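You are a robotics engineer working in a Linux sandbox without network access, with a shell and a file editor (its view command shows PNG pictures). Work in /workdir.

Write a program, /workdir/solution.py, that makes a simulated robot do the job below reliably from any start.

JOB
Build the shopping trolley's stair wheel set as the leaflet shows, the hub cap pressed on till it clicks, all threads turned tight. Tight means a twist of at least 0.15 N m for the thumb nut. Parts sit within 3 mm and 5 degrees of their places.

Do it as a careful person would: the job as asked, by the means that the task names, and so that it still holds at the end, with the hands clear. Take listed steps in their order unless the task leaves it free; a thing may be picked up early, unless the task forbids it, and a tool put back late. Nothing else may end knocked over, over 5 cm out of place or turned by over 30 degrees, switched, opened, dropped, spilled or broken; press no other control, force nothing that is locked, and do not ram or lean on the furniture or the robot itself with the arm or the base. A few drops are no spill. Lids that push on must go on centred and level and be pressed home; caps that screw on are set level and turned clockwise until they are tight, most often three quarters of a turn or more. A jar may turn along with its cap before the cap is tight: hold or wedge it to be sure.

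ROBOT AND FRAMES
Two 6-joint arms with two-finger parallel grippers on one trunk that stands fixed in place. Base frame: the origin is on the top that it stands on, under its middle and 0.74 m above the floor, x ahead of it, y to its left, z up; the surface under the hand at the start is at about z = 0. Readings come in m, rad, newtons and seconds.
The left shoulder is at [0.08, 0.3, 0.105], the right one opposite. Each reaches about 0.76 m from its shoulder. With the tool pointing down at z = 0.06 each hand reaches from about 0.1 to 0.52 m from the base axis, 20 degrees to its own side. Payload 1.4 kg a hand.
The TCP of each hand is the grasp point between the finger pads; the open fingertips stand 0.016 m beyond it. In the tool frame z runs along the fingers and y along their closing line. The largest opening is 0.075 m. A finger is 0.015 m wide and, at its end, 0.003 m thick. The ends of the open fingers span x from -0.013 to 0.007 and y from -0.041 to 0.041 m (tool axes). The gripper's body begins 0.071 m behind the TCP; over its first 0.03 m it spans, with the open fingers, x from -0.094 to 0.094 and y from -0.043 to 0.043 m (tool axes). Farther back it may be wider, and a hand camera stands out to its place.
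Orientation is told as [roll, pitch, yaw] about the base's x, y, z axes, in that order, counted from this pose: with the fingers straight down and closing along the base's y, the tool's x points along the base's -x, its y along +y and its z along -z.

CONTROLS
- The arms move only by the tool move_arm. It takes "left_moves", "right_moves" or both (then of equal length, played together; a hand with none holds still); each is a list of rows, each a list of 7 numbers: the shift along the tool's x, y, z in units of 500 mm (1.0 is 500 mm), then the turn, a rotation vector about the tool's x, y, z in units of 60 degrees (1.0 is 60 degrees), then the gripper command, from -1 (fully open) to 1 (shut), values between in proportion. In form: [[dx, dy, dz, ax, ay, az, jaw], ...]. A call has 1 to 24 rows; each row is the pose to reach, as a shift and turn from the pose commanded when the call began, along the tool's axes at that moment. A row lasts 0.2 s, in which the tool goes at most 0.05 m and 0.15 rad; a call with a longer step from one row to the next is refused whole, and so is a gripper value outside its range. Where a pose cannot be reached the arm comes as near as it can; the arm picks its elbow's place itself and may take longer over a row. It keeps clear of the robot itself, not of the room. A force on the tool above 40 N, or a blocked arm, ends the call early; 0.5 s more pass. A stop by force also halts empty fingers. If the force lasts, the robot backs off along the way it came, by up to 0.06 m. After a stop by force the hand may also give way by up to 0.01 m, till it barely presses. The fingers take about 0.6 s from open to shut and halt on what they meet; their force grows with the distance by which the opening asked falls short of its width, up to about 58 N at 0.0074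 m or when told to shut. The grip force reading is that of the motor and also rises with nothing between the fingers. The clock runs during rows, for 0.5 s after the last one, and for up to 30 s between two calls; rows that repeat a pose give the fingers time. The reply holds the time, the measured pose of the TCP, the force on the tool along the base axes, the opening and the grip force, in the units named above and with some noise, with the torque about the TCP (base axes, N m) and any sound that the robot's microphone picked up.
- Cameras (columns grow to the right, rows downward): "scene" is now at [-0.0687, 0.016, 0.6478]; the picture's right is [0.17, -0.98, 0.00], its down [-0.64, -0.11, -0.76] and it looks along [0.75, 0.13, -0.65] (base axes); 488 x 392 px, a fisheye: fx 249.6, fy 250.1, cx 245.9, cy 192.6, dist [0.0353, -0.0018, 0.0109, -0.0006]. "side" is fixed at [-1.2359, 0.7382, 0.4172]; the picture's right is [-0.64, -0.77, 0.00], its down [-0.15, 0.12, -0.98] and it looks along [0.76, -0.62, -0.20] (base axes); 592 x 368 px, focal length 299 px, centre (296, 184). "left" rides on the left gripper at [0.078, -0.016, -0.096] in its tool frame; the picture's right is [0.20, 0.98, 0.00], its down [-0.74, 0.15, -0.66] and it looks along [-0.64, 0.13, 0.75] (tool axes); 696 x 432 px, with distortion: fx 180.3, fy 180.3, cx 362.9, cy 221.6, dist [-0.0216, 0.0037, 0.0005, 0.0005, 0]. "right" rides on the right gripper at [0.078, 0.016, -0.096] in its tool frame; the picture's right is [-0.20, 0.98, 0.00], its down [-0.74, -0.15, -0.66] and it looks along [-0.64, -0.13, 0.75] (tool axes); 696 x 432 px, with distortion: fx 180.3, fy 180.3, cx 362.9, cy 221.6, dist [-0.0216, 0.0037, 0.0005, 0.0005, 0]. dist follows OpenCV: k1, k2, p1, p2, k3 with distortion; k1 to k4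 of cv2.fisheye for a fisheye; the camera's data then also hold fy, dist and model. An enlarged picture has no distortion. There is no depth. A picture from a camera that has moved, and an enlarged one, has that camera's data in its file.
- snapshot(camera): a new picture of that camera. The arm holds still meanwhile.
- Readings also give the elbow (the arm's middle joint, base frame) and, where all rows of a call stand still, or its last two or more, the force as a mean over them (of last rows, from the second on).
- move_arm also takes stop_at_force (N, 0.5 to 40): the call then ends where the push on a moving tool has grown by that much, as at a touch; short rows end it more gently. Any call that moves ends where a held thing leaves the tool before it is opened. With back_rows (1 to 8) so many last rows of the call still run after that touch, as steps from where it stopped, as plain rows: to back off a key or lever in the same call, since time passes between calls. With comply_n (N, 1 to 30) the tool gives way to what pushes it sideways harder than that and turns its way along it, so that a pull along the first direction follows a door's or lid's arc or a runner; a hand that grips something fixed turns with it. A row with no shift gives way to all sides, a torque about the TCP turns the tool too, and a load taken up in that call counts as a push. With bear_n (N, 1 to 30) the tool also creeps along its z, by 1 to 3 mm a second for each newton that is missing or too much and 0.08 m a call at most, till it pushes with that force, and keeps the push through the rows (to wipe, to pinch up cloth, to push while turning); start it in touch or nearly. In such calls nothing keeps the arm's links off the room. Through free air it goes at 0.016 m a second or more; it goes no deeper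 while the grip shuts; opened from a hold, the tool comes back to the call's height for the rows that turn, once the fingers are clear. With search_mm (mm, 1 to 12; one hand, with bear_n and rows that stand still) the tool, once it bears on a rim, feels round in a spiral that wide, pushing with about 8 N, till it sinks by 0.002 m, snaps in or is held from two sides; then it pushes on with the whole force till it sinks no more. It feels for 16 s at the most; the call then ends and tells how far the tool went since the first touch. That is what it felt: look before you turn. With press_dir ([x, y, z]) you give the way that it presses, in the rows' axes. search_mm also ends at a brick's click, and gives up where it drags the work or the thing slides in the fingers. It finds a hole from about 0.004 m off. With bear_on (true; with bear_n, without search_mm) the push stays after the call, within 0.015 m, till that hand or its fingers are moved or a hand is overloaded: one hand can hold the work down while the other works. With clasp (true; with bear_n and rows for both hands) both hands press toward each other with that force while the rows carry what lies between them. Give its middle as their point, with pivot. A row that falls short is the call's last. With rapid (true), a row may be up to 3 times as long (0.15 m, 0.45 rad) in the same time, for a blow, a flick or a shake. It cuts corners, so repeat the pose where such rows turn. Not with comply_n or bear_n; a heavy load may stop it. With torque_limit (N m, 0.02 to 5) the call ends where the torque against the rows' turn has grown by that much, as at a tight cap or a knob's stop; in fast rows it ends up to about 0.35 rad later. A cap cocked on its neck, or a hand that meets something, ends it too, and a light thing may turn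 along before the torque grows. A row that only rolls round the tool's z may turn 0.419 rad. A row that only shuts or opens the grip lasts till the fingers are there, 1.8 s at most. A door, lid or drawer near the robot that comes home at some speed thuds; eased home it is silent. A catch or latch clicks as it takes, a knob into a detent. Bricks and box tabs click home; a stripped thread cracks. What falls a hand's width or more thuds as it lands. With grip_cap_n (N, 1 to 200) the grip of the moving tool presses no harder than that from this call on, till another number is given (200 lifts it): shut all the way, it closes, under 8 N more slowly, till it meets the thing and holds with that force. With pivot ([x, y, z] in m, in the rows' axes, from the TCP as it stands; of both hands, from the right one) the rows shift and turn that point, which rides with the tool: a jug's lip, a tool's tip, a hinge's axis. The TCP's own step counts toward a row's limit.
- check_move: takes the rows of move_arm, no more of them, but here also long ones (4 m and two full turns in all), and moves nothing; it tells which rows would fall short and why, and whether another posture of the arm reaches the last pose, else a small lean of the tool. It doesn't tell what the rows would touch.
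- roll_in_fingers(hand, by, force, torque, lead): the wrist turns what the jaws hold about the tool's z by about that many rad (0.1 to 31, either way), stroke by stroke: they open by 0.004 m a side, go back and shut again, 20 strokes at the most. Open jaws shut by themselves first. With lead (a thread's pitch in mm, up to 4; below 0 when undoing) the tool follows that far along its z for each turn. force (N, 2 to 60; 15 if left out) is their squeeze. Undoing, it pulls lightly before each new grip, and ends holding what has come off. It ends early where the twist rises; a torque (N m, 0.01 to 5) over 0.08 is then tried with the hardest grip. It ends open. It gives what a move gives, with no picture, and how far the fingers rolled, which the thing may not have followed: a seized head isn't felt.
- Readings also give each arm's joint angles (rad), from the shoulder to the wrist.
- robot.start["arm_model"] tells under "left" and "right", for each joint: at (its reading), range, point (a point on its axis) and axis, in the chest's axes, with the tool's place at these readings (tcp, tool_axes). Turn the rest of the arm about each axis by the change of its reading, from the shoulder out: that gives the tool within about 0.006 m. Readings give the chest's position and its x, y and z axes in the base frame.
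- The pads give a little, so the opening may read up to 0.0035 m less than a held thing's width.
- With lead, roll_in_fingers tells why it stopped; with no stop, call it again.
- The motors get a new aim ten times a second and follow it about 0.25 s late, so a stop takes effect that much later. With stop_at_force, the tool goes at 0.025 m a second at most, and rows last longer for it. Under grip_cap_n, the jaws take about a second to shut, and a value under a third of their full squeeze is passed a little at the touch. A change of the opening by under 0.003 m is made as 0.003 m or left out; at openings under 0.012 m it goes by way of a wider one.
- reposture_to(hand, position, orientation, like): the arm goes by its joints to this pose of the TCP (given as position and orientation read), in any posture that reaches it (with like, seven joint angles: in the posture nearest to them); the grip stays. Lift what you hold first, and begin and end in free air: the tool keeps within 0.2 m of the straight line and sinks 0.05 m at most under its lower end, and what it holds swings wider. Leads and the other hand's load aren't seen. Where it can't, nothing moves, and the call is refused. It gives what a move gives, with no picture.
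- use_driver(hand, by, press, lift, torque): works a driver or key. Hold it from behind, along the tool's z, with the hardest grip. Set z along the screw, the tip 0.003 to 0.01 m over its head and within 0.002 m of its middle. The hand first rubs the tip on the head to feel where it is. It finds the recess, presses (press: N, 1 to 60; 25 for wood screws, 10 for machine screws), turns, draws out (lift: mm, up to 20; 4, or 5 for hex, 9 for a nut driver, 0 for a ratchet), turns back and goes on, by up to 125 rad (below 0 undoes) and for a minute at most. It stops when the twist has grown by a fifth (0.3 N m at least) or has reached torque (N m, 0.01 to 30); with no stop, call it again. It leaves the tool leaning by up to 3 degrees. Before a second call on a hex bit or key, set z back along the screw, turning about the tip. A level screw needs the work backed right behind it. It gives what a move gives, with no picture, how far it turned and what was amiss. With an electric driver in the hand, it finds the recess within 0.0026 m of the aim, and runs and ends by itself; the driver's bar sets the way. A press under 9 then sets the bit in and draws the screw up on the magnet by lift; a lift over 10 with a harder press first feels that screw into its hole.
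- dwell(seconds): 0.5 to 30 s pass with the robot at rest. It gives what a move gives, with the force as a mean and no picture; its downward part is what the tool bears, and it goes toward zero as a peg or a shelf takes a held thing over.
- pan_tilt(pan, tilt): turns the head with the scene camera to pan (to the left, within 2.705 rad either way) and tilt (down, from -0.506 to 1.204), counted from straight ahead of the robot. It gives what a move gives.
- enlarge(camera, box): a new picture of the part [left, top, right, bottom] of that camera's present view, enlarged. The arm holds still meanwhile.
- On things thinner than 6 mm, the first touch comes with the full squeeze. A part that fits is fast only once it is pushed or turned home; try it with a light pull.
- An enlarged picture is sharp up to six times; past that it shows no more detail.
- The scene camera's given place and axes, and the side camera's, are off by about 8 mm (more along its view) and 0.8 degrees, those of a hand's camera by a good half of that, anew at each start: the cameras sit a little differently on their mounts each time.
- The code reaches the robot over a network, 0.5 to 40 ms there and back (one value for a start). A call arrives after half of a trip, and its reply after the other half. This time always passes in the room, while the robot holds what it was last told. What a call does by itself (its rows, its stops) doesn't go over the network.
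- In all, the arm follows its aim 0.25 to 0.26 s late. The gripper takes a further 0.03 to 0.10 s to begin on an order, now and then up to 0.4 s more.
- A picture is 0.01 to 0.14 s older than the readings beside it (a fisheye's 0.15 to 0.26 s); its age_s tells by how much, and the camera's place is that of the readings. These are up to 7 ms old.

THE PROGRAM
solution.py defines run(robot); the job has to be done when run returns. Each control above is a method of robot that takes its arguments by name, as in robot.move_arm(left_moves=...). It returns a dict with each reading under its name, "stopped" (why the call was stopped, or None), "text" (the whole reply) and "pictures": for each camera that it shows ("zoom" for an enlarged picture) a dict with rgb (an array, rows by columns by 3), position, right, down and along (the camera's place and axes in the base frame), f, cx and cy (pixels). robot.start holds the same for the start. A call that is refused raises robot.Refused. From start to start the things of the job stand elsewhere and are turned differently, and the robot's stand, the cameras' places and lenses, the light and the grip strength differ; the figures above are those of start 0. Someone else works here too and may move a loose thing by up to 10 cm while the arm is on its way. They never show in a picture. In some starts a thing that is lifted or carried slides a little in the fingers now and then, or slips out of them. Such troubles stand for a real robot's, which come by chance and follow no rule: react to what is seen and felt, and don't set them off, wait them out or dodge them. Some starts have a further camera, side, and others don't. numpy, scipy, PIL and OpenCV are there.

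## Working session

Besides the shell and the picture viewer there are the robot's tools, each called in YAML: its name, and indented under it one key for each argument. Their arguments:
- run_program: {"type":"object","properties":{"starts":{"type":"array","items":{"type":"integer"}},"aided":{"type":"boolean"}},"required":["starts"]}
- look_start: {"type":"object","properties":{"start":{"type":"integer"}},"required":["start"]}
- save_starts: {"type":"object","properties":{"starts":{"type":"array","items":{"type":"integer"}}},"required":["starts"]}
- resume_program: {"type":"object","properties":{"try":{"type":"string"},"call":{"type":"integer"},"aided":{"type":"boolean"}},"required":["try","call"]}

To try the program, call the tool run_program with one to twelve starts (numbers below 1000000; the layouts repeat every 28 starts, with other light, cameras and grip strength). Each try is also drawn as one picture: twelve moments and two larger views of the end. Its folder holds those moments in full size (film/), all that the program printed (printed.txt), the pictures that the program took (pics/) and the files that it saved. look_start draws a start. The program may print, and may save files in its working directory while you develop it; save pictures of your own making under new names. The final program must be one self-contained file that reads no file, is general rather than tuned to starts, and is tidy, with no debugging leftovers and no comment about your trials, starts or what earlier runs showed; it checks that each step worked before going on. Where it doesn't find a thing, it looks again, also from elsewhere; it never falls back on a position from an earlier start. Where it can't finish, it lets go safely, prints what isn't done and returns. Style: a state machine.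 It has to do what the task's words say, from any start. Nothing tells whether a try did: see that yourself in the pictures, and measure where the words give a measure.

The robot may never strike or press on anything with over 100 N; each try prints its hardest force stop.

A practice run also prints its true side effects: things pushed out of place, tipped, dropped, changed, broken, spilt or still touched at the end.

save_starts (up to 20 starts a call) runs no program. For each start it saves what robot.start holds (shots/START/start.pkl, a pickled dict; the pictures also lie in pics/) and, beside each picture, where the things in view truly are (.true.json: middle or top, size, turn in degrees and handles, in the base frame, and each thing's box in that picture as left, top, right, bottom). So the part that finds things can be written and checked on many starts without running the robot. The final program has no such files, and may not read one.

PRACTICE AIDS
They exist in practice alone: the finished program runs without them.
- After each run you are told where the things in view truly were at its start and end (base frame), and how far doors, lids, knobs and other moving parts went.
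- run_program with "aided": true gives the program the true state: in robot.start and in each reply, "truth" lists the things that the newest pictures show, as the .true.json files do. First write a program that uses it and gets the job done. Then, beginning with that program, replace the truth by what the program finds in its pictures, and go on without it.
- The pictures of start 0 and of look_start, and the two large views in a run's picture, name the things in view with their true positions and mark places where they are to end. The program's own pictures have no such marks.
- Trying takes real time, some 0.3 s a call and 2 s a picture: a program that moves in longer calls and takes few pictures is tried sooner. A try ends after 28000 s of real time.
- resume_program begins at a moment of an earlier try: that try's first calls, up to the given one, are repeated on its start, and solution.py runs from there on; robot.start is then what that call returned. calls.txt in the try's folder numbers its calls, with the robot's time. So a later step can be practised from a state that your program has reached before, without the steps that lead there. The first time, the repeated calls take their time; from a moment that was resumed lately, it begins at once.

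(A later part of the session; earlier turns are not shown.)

```bash
cd /workdir; ls; ls src tools; wc -l src/* tools/*
```

```text
core.py
pics
runs
shots
solution.py
src
start0
tools
view
src:
10_head.py
20_shapes.py
25_things.py
30_vision.py
40_arm.py
70_job.py

tools:
brief.sh
build.py
cal0.py
devbase.py
devtail.py
dv.py
fing.py
geo.py
kin.py
mont.py
tune.py
x_truth.py
   96 src/10_head.py
  171 src/20_shapes.py
   64 src/25_things.py
  160 src/30_vision.py
  296 src/40_arm.py
  235 src/70_job.py
    3 tools/brief.sh
   15 tools/build.py
   15 tools/cal0.py
   49 tools/devbase.py
   95 tools/devtail.py
   27 tools/dv.py
   15 tools/fing.py
  122 tools/geo.py
   43 tools/kin.py
   14 tools/mont.py
   39 tools/tune.py
    7 tools/x_truth.py
 1466 total
```

```bash
cd /workdir; cat src/10_head.py src/20_shapes.py src/25_things.py
```

```text
"""Builds the shopping trolley's stair wheel set.

Order of the leaflet: spacer tube, three bushes, three wheels, outer plate, three thumb nuts and
the hub cap, all onto the axle plate, which stays where it lies.

The head camera finds the parts. A hand's camera then calibrates its arm on them and measures, by
fitting edge models, both the part in the fingers and the place that it goes to.

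Lengths are in mm and angles in rad. A frame is a 4 x 4 matrix.
"""
from collections import namedtuple
from dataclasses import dataclass, field
from itertools import product

import cv2
import numpy as np
from numpy.linalg import inv, norm
from scipy.ndimage import gaussian_filter1d, maximum_filter
from scipy.optimize import least_squares
from scipy.spatial.transform import Rotation

DEG = np.pi / 180
THIRD = 2 * np.pi / 3


class Trouble(Exception):
    """A step did not work out."""


# ---------------------------------------------------------------------------------------------
# Frames
# ---------------------------------------------------------------------------------------------

def frame(shift=(0, 0, 0), spin=(0, 0, 0)):
    """The frame, or stack of frames, with this shift and this rotation vector."""
    shift, spin = np.broadcast_arrays(np.array(shift, float), np.array(spin, float))
    result = np.tile(np.eye(4), shift.shape[:-1] + (1, 1))
    result[..., :3, :3] = Rotation.from_rotvec(spin.copy()).as_matrix()
    result[..., :3, 3] = shift
    return result


def offset(step):
    """The frame of six numbers: shift and rotation vector."""
    step = np.asarray(step, float)
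    return frame(step[..., :3], step[..., 3:])


def offset_of(pose):
    return np.r_[pose[:3, 3], Rotation.from_matrix(pose[:3, :3]).as_rotvec()]


def carry(pose, points):
    """Points, given in a frame, in that frame's parent."""
    return np.asarray(points, float) @ pose[:3, :3].T + pose[:3, 3]


def raised(pose, height):
    return frame((0, 0, height)) @ pose


def between(start, end, share):
    """The frame that lies this share of the straight way from start to end."""
    return start @ offset(share * offset_of(inv(start) @ end))


def heading(vector):
    return np.arctan2(vector[1], vector[0])


def wrapped(angle, period=2 * np.pi):
    return (angle + period / 2) % period - period / 2


def tilt_of(pose):
    return np.arccos(np.clip(pose[2, 2], -1, 1))


def level(pose, height=0.0):
    """The pose set upright at this height."""
    return frame((pose[0, 3], pose[1, 3], height), (0, 0, heading(pose[:, 0])))


def apart(one, other):
    """The distance of two frames, seen from above."""
    return norm(one[:2, 3] - other[:2, 3])


FINGERS_DOWN = frame(spin=(0, np.pi, 0))


def tool_pose(place, yaw, lean=0.0):
    """The tool pointing down, its camera looking toward yaw, its fingers leaning that way."""
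    return frame(place, (0, 0, yaw)) @ frame(spin=(0, -lean, 0)) @ FINGERS_DOWN


# ---------------------------------------------------------------------------------------------
# Shapes. Each tells its edges as seen from an eye, and which points lie inside it.
# A body is a list of (shape, frame).
# ---------------------------------------------------------------------------------------------

def ring(radius, height, count=None):
    """Points and tangents of a level circle."""
    count = count or int(np.clip(3 * radius, 16, 64))
    angle = (np.arange(count) + 0.3) * 2 * np.pi / count
    cos, sin, zero = np.cos(angle), np.sin(angle), 0 * angle
    return np.c_[radius * cos, radius * sin, zero + height], np.c_[-sin, cos, zero]


def line(start, end, count, margin=0.08):
    """Points and tangents of a straight edge."""
    start, way = np.array(start, float), np.subtract(end, start)
    share = np.linspace(margin, 1 - margin, count)[:, None]
    return start + share * way, np.tile(way / norm(way), (count, 1))


def joined(pieces):
    return tuple(np.concatenate(column) for column in zip(*pieces))


class Lathe:
    """A round shape: its profile and its sharp rings as (radius, height), its wall as
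    (radius, from, to)."""

    def __init__(self, profile, bore=0.0, rings=(), wall=None):
        self.radii, self.heights = np.array(profile, float).T
        self.bore, self.rings, self.wall = bore, rings, wall
        self.radius, self.height = self.radii.max(), self.heights[-1]

    def edges(self, eye):
        pieces = [ring(*one) for one in self.rings]
        if self.wall and norm(eye[:2]) > 3 * self.wall[0]:
            radius, low, high = self.wall
            for side in (-1, 1):
                angle = heading(eye) + side * np.arccos(radius / norm(eye[:2]))
                x, y = radius * np.cos(angle), radius * np.sin(angle)
                pieces.append(line((x, y, low), (x, y, high), int(4 + (high - low) / 4)))
        return joined(pieces)

    def holds(self, points, margin):
        radius, height = np.hypot(points[..., 0], points[..., 1]), points[..., 2]
        return ((height > self.heights[0] - margin) & (height < self.height + margin)
                & (radius < np.interp(height, self.heights, self.radii) + margin)
                & (radius > (self.bore - margin if self.bore else -1)))


class Star:
    """The three-armed plate."""
    arm, tip, waist, height = 60.0, 13.85, 26.05, 7.0
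    radius = arm + tip

    def __init__(self, hole=None):
        self.hole = hole
        corner = self.waist * np.array([np.cos(THIRD / 2), np.sin(THIRD / 2), 0])
        to_corner = corner - (self.arm, 0, 0)
        self.slant = heading(to_corner) - np.arccos(self.tip / norm(to_corner))
        angle = np.linspace(0.05, 1, 10) * self.slant
        outward = np.c_[np.cos(angle), np.sin(angle), 0 * angle]
        arc = (self.arm, 0, 0) + self.tip * outward
        half = joined([(arc, np.cross((0, 0, 1), outward)), line(arc[-1], corner, 20, 0.05)])
        whole = joined([half, (half[0] * (1, -1, 1), half[1] * (-1, 1, 1))])
        self.outline = joined([[carry(frame(spin=(0, 0, k * THIRD)), column) for column in whole]
                               for k in range(3)])

    def edges(self, eye):
        points, tangents = self.outline
        faces_eye = (np.cross(tangents, (0, 0, 1)) * (eye - points)).sum(1) > 0
        pieces = [(points + np.outer(np.where(faces_eye, 1.0, 6.0), (0, 0, 1)), tangents)]
        if self.hole:
            points, tangents = ring(self.hole, self.height - 0.3)
            pieces += [(carry(axle, points), tangents) for axle in AXLES]
        return joined(pieces)

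    def holds(self, points, margin):
        radius = np.hypot(points[..., 0], points[..., 1])
        angle = np.abs(wrapped(np.arctan2(points[..., 1], points[..., 0]), THIRD))
        x, y = radius * np.cos(angle) - self.arm, radius * np.sin(angle)
        from_axle = np.hypot(x, y)
        out = np.where(np.arctan2(y, x) < self.slant, from_axle,
                       x * np.cos(self.slant) + y * np.sin(self.slant))
        inside = (out < self.tip + margin) & (np.abs(points[..., 2] - 3.5) < 2.9 + margin)
        return inside & (from_axle > self.hole - margin) if self.hole else inside


class Fingers:
    """The two fingers at one opening, in the tool's frame."""
    tip = 15.0
    front = 7.0
    back_z, back_x = (-60, -26.6, -12.6, 3.4, 14.3), (-62, -41.2, -29.6, -16.0, -3.6)
    outer_z, outer_y = (-60, -39.6, -12.2, 15.0), (27.5, 19.0, 7.66, 2.83)
    radius, height = 100.0, 0.0

    def __init__(self, opening):
        self.half = opening / 2

    def pad(self, z):
        return self.half - 0.19 + 0.042 * (self.tip - z)

    def edges(self, eye):
        pieces = []
        for side in (-1, 1):
            outer = [(self.front, side * (self.half + y), z)
                     for y, z in zip(self.outer_y[1:], self.outer_z[1:])]
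            back = [(x, side * self.pad(z), z) for x, z in zip(self.back_x[1:], self.back_z[1:])]
            pieces += [line(a, b, 14) for a, b in zip(outer, outer[1:])]
            pieces += [line(a, b, 8, 0.12) for a, b in zip(back, back[1:])]
            pieces.append(line((self.front, side * (self.half + 0.8), self.tip),
                               (self.front, side * (self.half + 2.1), self.tip), 4))
        return joined(pieces)

    def holds(self, points, margin):
        x, y, z = points[..., 0], np.abs(points[..., 1]), points[..., 2]
        fingers = ((z < self.tip + margin) & (x < self.front + margin)
                   & (x > np.interp(z, self.back_z, self.back_x) - margin)
                   & (y > self.pad(z) - margin)
                   & (y < self.half + np.interp(z, self.outer_z, self.outer_y) + margin))
        return fingers | ((z < -52) & (x < 12) & (x > -75) & (y < 65))


HOME = np.eye(4)
AXLES = [frame((Star.arm * np.cos(k * THIRD), Star.arm * np.sin(k * THIRD), 0)) for k in range(3)]

PIN = Lathe([(4, 7), (4, 62), (2.9, 64)], rings=[(2.9, 64), (4.05, 55.7)], wall=(3.95, 9, 62))
SPIGOT = Lathe([(7.9, 7), (7.9, 18.6)], 4.6, [(7.9, 18.2), (4.6, 18.5)])
BOSS = Lathe([(13, 7), (13, 18.4)], 4.5, [(13.05, 17.9), (4.55, 18.1)])
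SPACER = Lathe([(12, 0), (12, 42)], 8.5, [(12, 0.3), (12, 41.4), (8.5, 41)], (12, 1, 41))
BUSH = Lathe([(6.75, 0), (6.75, 42)], 4.4, [(6.75, 0.3), (6.55, 41.7), (4.4, 40.9)], (6.75, 1, 41))
WHEEL = Lathe([(13, 0), (13, 10.6), (34, 10.7), (38, 17), (38, 23), (34, 28.9), (13, 29), (13, 40)],
              7.5, [(30.7, 29.3), (26.8, 29.3), (13, 39.6), (7.5, 39.2)], (13, 31, 39))
NUT = Lathe([(10.9, 0), (10.9, 3), (13, 4), (13, 14.5), (11, 17)], rings=[(10.9, 0.5), (11, 17)])
CAP = Lathe([(17, 0), (17, 13.1), (14.2, 16.5)], rings=[(17, 0.2), (17, 13.1), (14.2, 16.5)],
            wall=(17, 1, 12))


def placed(body, pose):
    return [(shape, pose @ place) for shape, place in body]


def inside(body, points, margin):
    """Which of the points lie in the body, grown by the margin."""
    result = np.zeros(points.shape[:-1], bool)
    for shape, place in body:
        local = carry(inv(place), points)
        near = (local ** 2).sum(-1) < (np.hypot(shape.radius, shape.height) + 2 * abs(margin)) ** 2
        result[near] |= shape.holds(local[near], margin)
    return result


def in_sight(points, eye, body, hiders):
    """Which points of a body are hidden neither by itself nor by the hiders."""
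    distance = norm(eye - points, axis=1, keepdims=True)
    steps = np.minimum(np.r_[np.arange(1, 12, 1.0), np.arange(12, 200, 2.5)], distance)
    rays = points[:, None] + ((eye - points) / distance)[:, None] * steps[..., None]
    return ~(inside(body, rays, -0.4) | inside(hiders, rays, 0.8)).any(1)


def visible_edges(body, eye, hiders=()):
    """Points and tangents of those edges of a body that the eye sees."""
    pieces = []
    for shape, place in body:
        points, tangents = shape.edges(carry(inv(place), eye))
        pieces.append((carry(place, points), tangents @ place[:3, :3].T))
    points, tangents = joined(pieces)
    seen = in_sight(points, eye, body, hiders)
    return points[seen], tangents[seen]


# ---------------------------------------------------------------------------------------------
# The parts of the kit
# ---------------------------------------------------------------------------------------------

@dataclass(eq=False)
class Kind:
    """A sort of part. Its own frame lies in the middle of its foot."""
    name: str
    body: list
    seats: list         # where such parts belong, in the axle plate's frame
    entry: float = 0.0  # the height at which the foot meets what it is put on
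    width: float = 0.0  # where the fingers take it
    tips: float = 0.0   # the height of the fingertips above its foot then
    stand: float = 0.0  # the height of its foot as the kit is laid out
    round: bool = True

    @property
    def height(self):
        return max(place[2, 3] + shape.height for shape, place in self.body)

    @property
    def radius(self):
        return self.body[0][0].radius


def on_pins(height):
    return [raised(axle, height) for axle in AXLES]


AXLE_PLATE = Kind("axle plate", [(Star(), HOME), (SPIGOT, HOME)] + [(PIN, axle) for axle in AXLES],
                  [HOME], round=False)
SPACER_TUBE = Kind("spacer tube", [(SPACER, HOME)], [raised(HOME, 7)], 19, 24, 24, stand=12)
BRASS_BUSH = Kind("brass bush", [(BUSH, HOME)], on_pins(7), 64, 13.5, 26, stand=12)
TROLLEY_WHEEL = Kind("wheel", [(WHEEL, HOME)], on_pins(7), 49, 26, 31.5)
OUTER_PLATE = Kind("outer plate", [(Star(4.4), HOME), (BOSS, HOME)], [raised(HOME, 49)], 64, 26,
                   9, round=False)
THUMB_NUT = Kind("thumb nut", [(NUT, HOME)], on_pins(56), 64, 26, 4)
HUB_CAP = Kind("hub cap", [(CAP, HOME)], [raised(HOME, 56)], 68, 34, 3.5)
LEAFLET = [AXLE_PLATE, SPACER_TUBE, BRASS_BUSH, TROLLEY_WHEEL, OUTER_PLATE, THUMB_NUT, HUB_CAP]


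@dataclass(eq=False)
class Thing:
    """A part at its last known pose. The axle plate carries the parts that were put on it."""
    kind: Kind
    pose: np.ndarray
    carried: list = field(default_factory=list)

    @property
    def body(self):
        return self.kind.body + [piece for part in self.carried for piece in part.placed]

    @property
    def placed(self):
        return placed(self.body, self.pose)


def extent(body):
    """Points that enclose a body."""
    return np.concatenate([carry(place, ring(shape.radius, height, 12)[0])
                           if isinstance(shape, Lathe) else carry(place, shape.outline[0])
                           for shape, place in body for height in (0, shape.height)])
```

```bash
cd /workdir; cat src/30_vision.py src/40_arm.py
```

```text
# ---------------------------------------------------------------------------------------------
# Pictures, and fitting a body's edges to them
# ---------------------------------------------------------------------------------------------

def camera_frame(data):
    """The frame that a picture's data give for its camera."""
    axes = np.array([data["right"], data["down"], data["along"]], float).T
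    return frame(1000 * np.array(data["position"]), Rotation.from_matrix(axes).as_rotvec())


class Picture:
    """An enlarged picture, with the best known frame of its camera."""

    def __init__(self, data, camera):
        self.rgb = cv2.GaussianBlur(np.asarray(data["rgb"], np.float32), (0, 0), 0.6)
        self.focal, self.centre = data["f"], np.array([data["cx"], data["cy"]]) - 0.5
        self.size = np.array(self.rgb.shape[1::-1])
        self.camera = camera

    @property
    def eye(self):
        return self.camera[:3, 3]

    def project(self, points):
        local = carry(inv(self.camera), points)
        return local[..., :2] / np.maximum(local[..., 2:], 1e-3) * self.focal + self.centre

    def shows(self, pixels, border=4):
        return ((pixels > border) & (pixels < self.size - 1 - border)).all(-1)

    def scale(self, point):
        """Pixels per mm at a point."""
        return self.focal / max(carry(inv(self.camera), point)[2], 30.0)

    def normals(self, points, tangents):
        along = self.project(points + 0.05 * tangents) - self.project(points)
        return along[:, ::-1] * (1, -1) / (norm(along, axis=1, keepdims=True) + 1e-9)

    def edge_field(self, blur):
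        """Per pixel a complex number: its size tells how clear an edge is there, its angle is
        twice that of the edge's normal."""
        shade = np.log(cv2.GaussianBlur(self.rgb, (0, 0), max(0.5, blur / 3)) + 25)
        slope = (cv2.Sobel(shade, -1, 1, 0) + 1j * cv2.Sobel(shade, -1, 0, 1)) / 8
        field = (slope ** 2).sum(2) / ((np.abs(slope) ** 2).sum(2) + (0.03 / max(1, blur / 2)) ** 2)
        return sum(unit * cv2.GaussianBlur(np.ascontiguousarray(part), (0, 0), blur / 2)
                   for unit, part in ((1, field.real), (1j, field.imag)))

    def nearest_edges(self, pixels, normals, reach):
        """How far along each normal the likeliest edge lies, and a weight for its clearness."""
        steps = np.arange(-reach - 3, reach + 3.01, 0.5)
        across = pixels[:, None] + normals[:, None] * steps[:, None]
        profile = 0
        for aside in (-2, -1, 0, 1, 2):
            spots = (across + aside * (normals[:, ::-1] * (1, -1))[:, None]).astype(np.float32)
            profile = profile + cv2.remap(self.rgb, spots[..., 0], spots[..., 1], cv2.INTER_LINEAR,
                                          borderMode=cv2.BORDER_REPLICATE) / 5
        slope = 2 * norm(gaussian_filter1d(profile, 1.5, axis=1, order=1), axis=2)
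        clear = slope / (profile.mean(2) + 25)
        peak = (slope >= maximum_filter(slope, (1, 3))) & (np.abs(steps) <= reach)
        score = peak * np.minimum(clear, 0.2) * np.exp(-0.5 * (steps / (0.6 * reach)) ** 2)
        rows, best = np.arange(len(pixels)), np.clip(score.argmax(1), 1, len(steps) - 2)
        before, at, after = (slope[rows, best + k] for k in (-1, 0, 1))
        shift = 0.25 * (before - after) / np.minimum(before - 2 * at + after, -1e-6)
        weight = np.clip((clear[rows, best] - 0.012) / 0.03, 0, 1) * (score[rows, best] > 0)
        return steps[best] + np.clip(shift, -0.5, 0.5), weight


Fit = namedtuple("Fit", "pose match count doubt")
Fit.__doc__ = """A body's pose, the share and the number of its edge points that were found in
the pictures, and the covariance of the pose about the pivot."""


def coarse_offsets(picture, edges, pivot, reach, keep):
    """The offsets about the pivot, within reach, that best lay the edges on the picture's."""
    points, tangents = edges
    thin = max(1, len(points) // 150)
    points, tangents = points[::thin], tangents[::thin]
    local = carry(inv(pivot), points)
    scale = picture.scale(points.mean(0))
    travel = np.asarray(reach) * np.r_[1, 1, 1, [norm(local, axis=1).mean()] * 3]
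    moving = travel > 0
    step = max(0.6, 1.5 / scale, (np.prod(2 * travel[moving]) / 9000) ** (1 / moving.sum()))
    counts = 2 * np.ceil(travel / step).astype(int) + 1
    grid = np.stack(np.meshgrid(*[np.linspace(-r, r, n) for r, n in zip(reach, counts)],
                                indexing="ij"), -1).reshape(-1, 6)
    moves = pivot @ offset(grid)
    pixels = picture.project(local @ moves[:, :3, :3].transpose(0, 2, 1) + moves[:, None, :3, 3])
    shown = picture.shows(pixels)
    column, row = np.rint(pixels * shown[..., None]).astype(int).transpose(2, 0, 1)
    wanted = (picture.normals(points, tangents) @ (1, -1j)) ** 2
    score = ((picture.edge_field(step * scale)[row, column] * wanted).real * shown).mean(1)
    peaks = np.flatnonzero(score >= maximum_filter(score.reshape(counts), 5).ravel())
    return grid[peaks[np.argsort(-score[peaks])[:keep]]]


def refine(pictures, edges, pivot, start, spread, reaches=(1.8, 1.2, 0.8, 0.5, 0.4)):
    """Gauss-Newton on the distances of model edges from picture edges. The offset about the pivot
    is drawn toward zero with these standard deviations."""
    step, prior = np.array(start, float), np.diag(1 / np.square(spread))
    for reach_mm in reaches:
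        moved = pivot @ offset(step) @ inv(pivot)
        rows = []
        for picture, (points, tangents) in zip(pictures, edges):
            points, tangents = carry(moved, points), tangents @ moved[:3, :3].T
            shown = picture.shows(picture.project(points))
            if not shown.any():
                continue
            points, tangents = points[shown], tangents[shown]
            pixels, normals = picture.project(points), picture.normals(points, tangents)
            scale = picture.scale(points.mean(0))
            reach = max(2.0, reach_mm * scale, 2.2 * reach_mm)
            gap, weight = picture.nearest_edges(pixels, normals, reach)
            push = np.stack([((picture.project(points + 0.01 * axis) - pixels) * normals).sum(1)
                             for axis in pivot[:3, :3].T], 1) / 0.01
            lever = carry(inv(pivot), points) - step[:3]
            each = np.ones(len(gap))
            rows.append((np.c_[push, np.cross(lever, push)], gap, weight,
                         each * max(0.5, reach / 3.5), each * np.hypot(1, 0.25 * scale),
                         each * max(1.0, 0.2 * scale)))
        if not rows:
            return step, 0.0, 0, inv(prior)
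        slope, gap, weight, soft, noise, near = joined(rows)
        change = np.zeros(6)
        for _ in range(6):
            trust = weight / (1 + ((gap - slope @ change) / soft) ** 2) / noise ** 2
            firmness = slope.T @ (slope * trust[:, None]) + prior
            change = np.linalg.solve(firmness, slope.T @ (trust * gap) - prior @ step)
        step += change
    found = (np.abs(gap - slope @ change) < near) & (weight > 0.3)
    return step, found.mean(), found.sum(), inv(firmness)


def fit(pictures, body, guess, spread, reach=None, pivot=None, hiders=()):
    """Fits a body to pictures. Spread (how sure the guess is) and reach (how far to search) are
    six numbers each: shifts and turns about the pivot, which is the guess unless given."""
    pivot = guess if pivot is None else pivot

    def pose_at(step):
        return pivot @ offset(step) @ inv(pivot) @ guess

    def edges_at(step):
        back = guess @ inv(pose_at(step))
        points, tangents = visible_edges(placed(body, pose_at(step)), pictures[0].eye, hiders)
        return carry(back, points), tangents @ back[:3, :3].T

    starts = [np.zeros(6)]
    edges = edges_at(starts[0])
    if len(edges[0]) < 10:
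        return Fit(guess, 0.0, 0, np.diag(np.square(spread)))
    if reach is not None:
        starts += list(coarse_offsets(pictures[0], edges, pivot, reach, 3))
    trials = [refine(pictures, [edges] * len(pictures), pivot, start, spread) for start in starts]
    trials.append(refine(pictures, [edges] * len(pictures), pivot, starts[0], spread,
                         (4, 3, 2, 1.2, 0.8, 0.5, 0.4)))
    step = max(trials, key=lambda trial: trial[2])[0]
    step, match, count, doubt = refine(pictures, [edges_at(step)] * len(pictures), pivot, step,
                                       spread)
    return Fit(pose_at(step), match, count, doubt)


# ---------------------------------------------------------------------------------------------
# The robot
# ---------------------------------------------------------------------------------------------

class Rig:
    """The robot, with its latest readings and its cameras."""

    def __init__(self, robot):
        self.robot, self.readings = robot, robot.start
        self.lenses = {name: dict(data, size=np.array(np.shape(data["rgb"])[1::-1]), rgb=None)
                       for name, data in robot.start["pictures"].items()}

    def call(self, control, **arguments):
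        try:
            reply = getattr(self.robot, control)(**arguments)
        except self.robot.Refused as refusal:
            raise Trouble(f"{control} was refused: {refusal}") from refusal
        if "left_position" in reply:
            self.readings = reply
        return reply

    def enlarge(self, camera, directions):
        """An enlarged picture that takes in these directions (camera axes), as far as it can."""
        lens = self.lenses[camera]
        aside = norm(directions[:, :2], axis=1, keepdims=True) + 1e-9
        angle = np.minimum(np.arctan2(aside, directions[:, 2:]), 1.15)
        radius = angle if lens.get("model") == "fisheye" else np.tan(angle)
        radius = radius * (1 + lens["dist"][0] * radius ** 2 + lens["dist"][1] * radius ** 4)
        pixels = directions[:, :2] / aside * radius * lens["f"] + (lens["cx"], lens["cy"])
        low, high = np.clip([pixels.min(0), pixels.max(0)], 0, lens["size"])
        shape = lens["size"] if camera != "scene" else np.full(2, lens["size"].min())
        half = shape / 2 * np.clip(((high - low) / shape).max(), 1 / 6, 1)
        middle = np.clip((low + high) / 2, half, lens["size"] - half)
        box = [int(round(value)) for value in np.r_[middle - half, middle + half]]
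        return self.call("enlarge", camera=camera, box=box)["pictures"]["zoom"]


Sighting = namedtuple("Sighting", "joints read thing seen doubt")
Sighting.__doc__ = """A thing on the table as the hand's camera saw it, for the calibration."""


class Arm:
    """One arm. Poses are true ones, unless named 'read': as the motors tell them."""
    USED = [0, 1, 3, 4, 5, 6]
    OPEN = 75.0
    CRUISE = 128.0
    # The errors: six joint offsets, the base's tilt about x and y, the shoulder's sag with reach,
    # and an offset of the tool.
    ERROR_MEAN = np.r_[np.zeros(7), -0.9 * DEG, np.zeros(7)]
    ERROR_SPREAD = np.r_[np.array([0.7, 2, 2, 3, 3, 3, 0.4, 0.4, 0.3]) * DEG, 1, 1, 1,
                         np.full(3, 0.25 * DEG)]

    def __init__(self, rig, hand):
        self.rig, self.hand = rig, hand
        start = rig.readings
        model, chest = start["arm_model"][hand], np.eye(4)
        chest[:3, :3] = np.array(start["chest axes"]).T
        chest[:3, 3] = 1000 * np.array(start["chest position"])
        self.zero = np.array(model["at"])[self.USED]
        self.limits = np.array(model["range"])[self.USED].T
        self.points = carry(chest, 1000 * np.array(model["point"])[self.USED])
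        self.axes = np.array(model["axis"])[self.USED] @ chest[:3, :3].T
        self.axes /= norm(self.axes, axis=1, keepdims=True)
        self.tool_at_zero = chest @ frame(1000 * np.array(model["tcp"]), Rotation.from_matrix(
            np.array(model["tool_axes"]).T).as_rotvec())
        self.base = self.points[0, :2]
        self.read_mount = inv(self.read) @ camera_frame(start["pictures"][hand])
        self.mount = self.read_mount
        self.error, self.sightings, self.calibrated = self.ERROR_MEAN, [], False
        self.aim, self.asked_opening = self.read, self.OPEN

    # -- readings

    def reading(self, name):
        return np.array(self.rig.readings[f"{self.hand}_{name}"], float)

    @property
    def read(self):
        spin = Rotation.from_euler("xyz", self.reading("orientation")).as_rotvec()
        return frame(1000 * self.reading("position"), spin) @ FINGERS_DOWN

    @property
    def joints(self):
        return self.reading("joint angles")[self.USED]

    @property
    def opening(self):
        return 1000 * float(self.reading("gripper_width"))

    @property
    def tool(self):
        return self.correction(self.joints) @ self.read

    @property
    def lag(self):
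        """How far the tool stands above its aim. The soft arm presses by about 0.8 N per mm."""
        return self.read[2, 3] - self.aim[2, 3]

    # -- kinematics

    def chain(self, joints):
        """The tool's frame, and the frames of the links."""
        turns = frame(spin=self.axes * (joints - self.zero)[:, None])
        turns[:, :3, 3] = self.points - np.einsum("kij,kj->ki", turns[:, :3, :3], self.points)
        links = [HOME]
        for turn in turns:
            links.append(links[-1] @ turn)
        return links[-1] @ self.tool_at_zero, np.array(links[:-1])

    def correction(self, joints, error=None):
        """What turns the read pose into the true one, at these joint angles."""
        error = self.error if error is None else error
        read = self.chain(joints)[0]
        bent = joints + error[:6]
        bent[1] += error[8] * (norm(read[:2, 3] - self.base) - 280) / 100
        foot = frame(self.points[0])
        return (foot @ frame(spin=(error[6], error[7], 0)) @ inv(foot) @ self.chain(bent)[0]
                @ offset(error[9:]) @ inv(read))

    def solve(self, read, joints=None):
        """The joint angles that come nearest to a read pose, and by how many mm they miss it."""
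        if joints is None:
            joints = np.array([heading(read[:2, 3] - self.base) * self.axes[0, 2],
                               0.3, 1.6, 1.2, np.pi / 2, 0])
        for _ in range(40):
            tool, links = self.chain(joints)
            miss = np.r_[read[:3, 3] - tool[:3, 3], 200 * offset_of(read @ inv(tool))[3:]]
            if norm(miss) < 0.02:
                break
            axes = np.einsum("kij,kj->ki", links[:, :3, :3], self.axes)
            points = np.einsum("kij,kj->ki", links[:, :3, :3], self.points) + links[:, :3, 3]
            slope = np.c_[np.cross(axes, tool[:3, 3] - points), 200 * axes].T
            change = np.linalg.solve(slope.T @ slope + 20 * np.eye(6), slope.T @ miss)
            change *= min(1, 0.5 / np.abs(change).max())
            joints = np.clip(joints + change, self.limits[0] + 0.03, self.limits[1] - 0.03)
        return joints, norm(miss)

    def read_for(self, pose):
        """The read pose at which the tool truly stands at this pose, with its joint angles and
        by how much they miss."""
        read, joints = pose, None
        for _ in range(3):
            joints, miss = self.solve(read, joints)
            read = inv(self.correction(joints)) @ pose
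        return read, joints, miss

    def reaches(self, pose):
        _, joints, miss = self.read_for(pose)
        return miss < 0.5 and joints[2] > 0.45

    def accepts(self, poses):
        """Asks the robot whether the arm gets to these poses without meeting the robot itself."""
        rows = self.rows_for([self.read_for(pose)[0] for pose in poses])
        return "every row" in self.rig.call("check_move", **{f"{self.hand}_moves": rows})["text"]

    def bearing(self, pose):
        return heading(pose[:2, 3] - self.base)

    # -- moving

    def rows_for(self, reads):
        units = np.r_[[500] * 3, [np.pi / 3] * 3]
        jaw = float(np.clip(1 - 2 * self.asked_opening / self.OPEN, -1, 1))
        return [[*(offset_of(inv(self.aim) @ read) / units).round(7).tolist(), jaw]
                for read in reads]

    def play(self, reads, **options):
        """Runs through read poses, one a row."""
        for first in range(0, len(reads), 24):
            part = reads[first:first + 24]
            reply = self.rig.call("move_arm", **{f"{self.hand}_moves": self.rows_for(part)},
                                  **options)
            self.aim = part[-1]
            if reply["stopped"] or norm(self.aim[:3, 3] - self.read[:3, 3]) > 25:
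                self.aim = self.read
                break
        return reply

    @staticmethod
    def paced(way, pace):
        """Rows along a way of poses, at most pace mm apart, starting and ending gently."""
        steps = [offset_of(inv(a) @ b) for a, b in zip(way, way[1:])]
        marks = np.cumsum([0] + [max(norm(s[:3]) / pace, norm(s[3:]) / 0.11, 1e-6) for s in steps])
        count = int(np.ceil(1.25 * marks[-1]))
        share = np.arange(1, count + 1) / count
        share -= 0.25 * np.sin(2 * np.pi * share) / (2 * np.pi)
        places = np.interp(share * marks[-1], marks, np.arange(len(way)))
        legs = np.minimum(places.astype(int), len(way) - 2)
        return [between(way[leg], way[leg + 1], place - leg) for leg, place in zip(legs, places)]

    def move(self, pose, pace=20.0, **options):
        """Goes straight to a pose."""
        read = self.read_for(pose)[0]
        return self.play(self.paced([self.aim, read], pace) + [read], **options)

    def aloft(self, pose):
        """The pose at cruising height above this one, leaning outward if the reach needs it."""
        high = raised(pose, max(0.0, self.CRUISE - pose[2, 3]))
        outward = (pose[:2, 3] - self.base) / norm(pose[:2, 3] - self.base)
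        for lean in np.arange(0, 50, 4) * DEG:
            leaning = high.copy()
            leaning[:3, :3] = (frame(spin=lean * np.cross((*outward, 0), (0, 0, 1))) @ high)[:3, :3]
            if self.reaches(leaning):
                return leaning
        raise Trouble("the place is out of reach")

    def travel(self, goal):
        """Rises to cruising height, swings round the arm's base and sinks to the goal."""
        here = self.correction(self.joints) @ self.aim
        ends = [self.aloft(here), self.aloft(goal)]
        bearings = [self.bearing(end) for end in ends]
        near, far = (frame(spin=(0, 0, -bearing)) @ frame((*-self.base, 0)) @ end
                     for bearing, end in zip(bearings, ends))
        way, sweep = [ends[0]], bearings[1] - bearings[0]
        for share in np.linspace(0, 1, 3 + int(abs(sweep) / 0.25))[1:-1]:
            via = between(near, far, share)
            via[0, 3] = max(via[0, 3], 190.0) if abs(sweep) > 0.2 else via[0, 3]
            way.append(frame((*self.base, 0), (0, 0, bearings[0] + share * sweep)) @ via)
        reads = [self.read_for(pose)[0] for pose in way + [ends[1], goal]]
        self.play(self.paced([self.aim] + reads, 30.0) + reads[-1:])
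        if norm(self.tool[:3, 3] - goal[:3, 3]) > 12:
            raise Trouble(f"the {self.hand} hand did not get to its place")

    def nudge(self, pose, gain=1.0, sink=0.0):
        """Shifts the aim by what the tool still lacks to a pose, since soft joints trail it, and
        lowers it by sink."""
        read, wanted = self.read, inv(self.correction(self.joints)) @ pose
        aim = raised(self.aim @ offset(gain * offset_of(inv(read) @ wanted)), -sink)
        return self.play(self.paced([self.aim, aim], 6.0) + [aim])

    def settle(self, pose, within=0.5, tries=6):
        """Nudges the tool in free air until it stands at a pose."""
        for _ in range(tries):
            lack = pose[:3, 3] - self.tool[:3, 3]
            turn = norm(offset_of(inv(self.tool) @ pose)[3:])
            if norm(lack[:2]) < within and abs(lack[2]) < 1.5 * within and turn < 0.5 * DEG:
                break
            self.nudge(pose, 0.9)

    def jaws(self, opening, **options):
        self.asked_opening = opening
        return self.play([self.aim], **options)

    # -- seeing

    def look(self, points, border=6.0):
        """An enlarged picture of these points and of the border round them."""
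        local = carry(inv(self.tool @ self.mount), points)
        corners = border * np.array([(-1, -1, 0), (-1, 1, 0), (1, -1, 0), (1, 1, 0)])
        data = self.rig.enlarge(self.hand, (local[:, None] + corners).reshape(-1, 3))
        read = camera_frame(data) @ inv(self.read_mount)
        picture = Picture(data, self.correction(self.joints) @ read @ self.mount)
        picture.read, picture.tool = read, picture.camera @ inv(self.mount)
        picture.fingers = [(Fingers(self.opening), picture.tool)]
        return picture

    def calibrate_mount(self):
        """Finds where the camera truly sits, from the open fingers."""
        picture = self.look(carry(self.tool, [(7, y, z) for y in (-55, 55) for z in (15, -30)]), 10)
        picture.camera = self.read_mount
        found = fit([picture], [(Fingers(self.opening), HOME)], HOME,
                    [8, 8, 8, 0.3 * DEG, 0.3 * DEG, 0.3 * DEG], [12, 12, 16, 0, 0, 0],
                    pivot=self.read_mount)
        if found.match < 0.6:
            return False
        self.mount = inv(found.pose) @ self.read_mount
        return True

    def calibrate_joints(self):
        """Fits the arm's errors so that all sightings of a thing show it at one place on the
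        table."""
        play = np.diag(np.square(np.r_[0.35, 0.35, 0.3, np.array([0.15, 0.15, 0.1]) * DEG]))
        weights = [inv(np.linalg.cholesky(one.doubt + play)) for one in self.sightings]
        things = list({id(one.thing): one.thing for one in self.sightings}.values())
        groups = [[id(thing) for thing in things].index(id(one.thing)) for one in self.sightings]
        count = len(self.error)

        def poses(values):
            return [thing.pose @ frame((x, y, 0), (0, 0, yaw * DEG))
                    for thing, (x, y, yaw) in zip(things, values[count:].reshape(-1, 3))]

        def misses(values):
            error, places = self.ERROR_MEAN + values[:count] * self.ERROR_SPREAD, poses(values)
            return np.concatenate([values[:count], values[count:] / 100] + [
                weight @ offset_of(inv(places[group]) @ self.correction(one.joints, error)
                                   @ one.read @ self.mount @ one.seen)
                for one, weight, group in zip(self.sightings, weights, groups)])

        start = np.r_[(self.error - self.ERROR_MEAN) / self.ERROR_SPREAD, np.zeros(3 * len(things))]
        result = least_squares(misses, start, loss="soft_l1", f_scale=3, max_nfev=15)
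        self.error = self.ERROR_MEAN + result.x[:count] * self.ERROR_SPREAD
        for thing, pose in zip(things, poses(result.x)):
            thing.pose = pose
        return np.sqrt(np.mean(result.fun[len(start):] ** 2))
```

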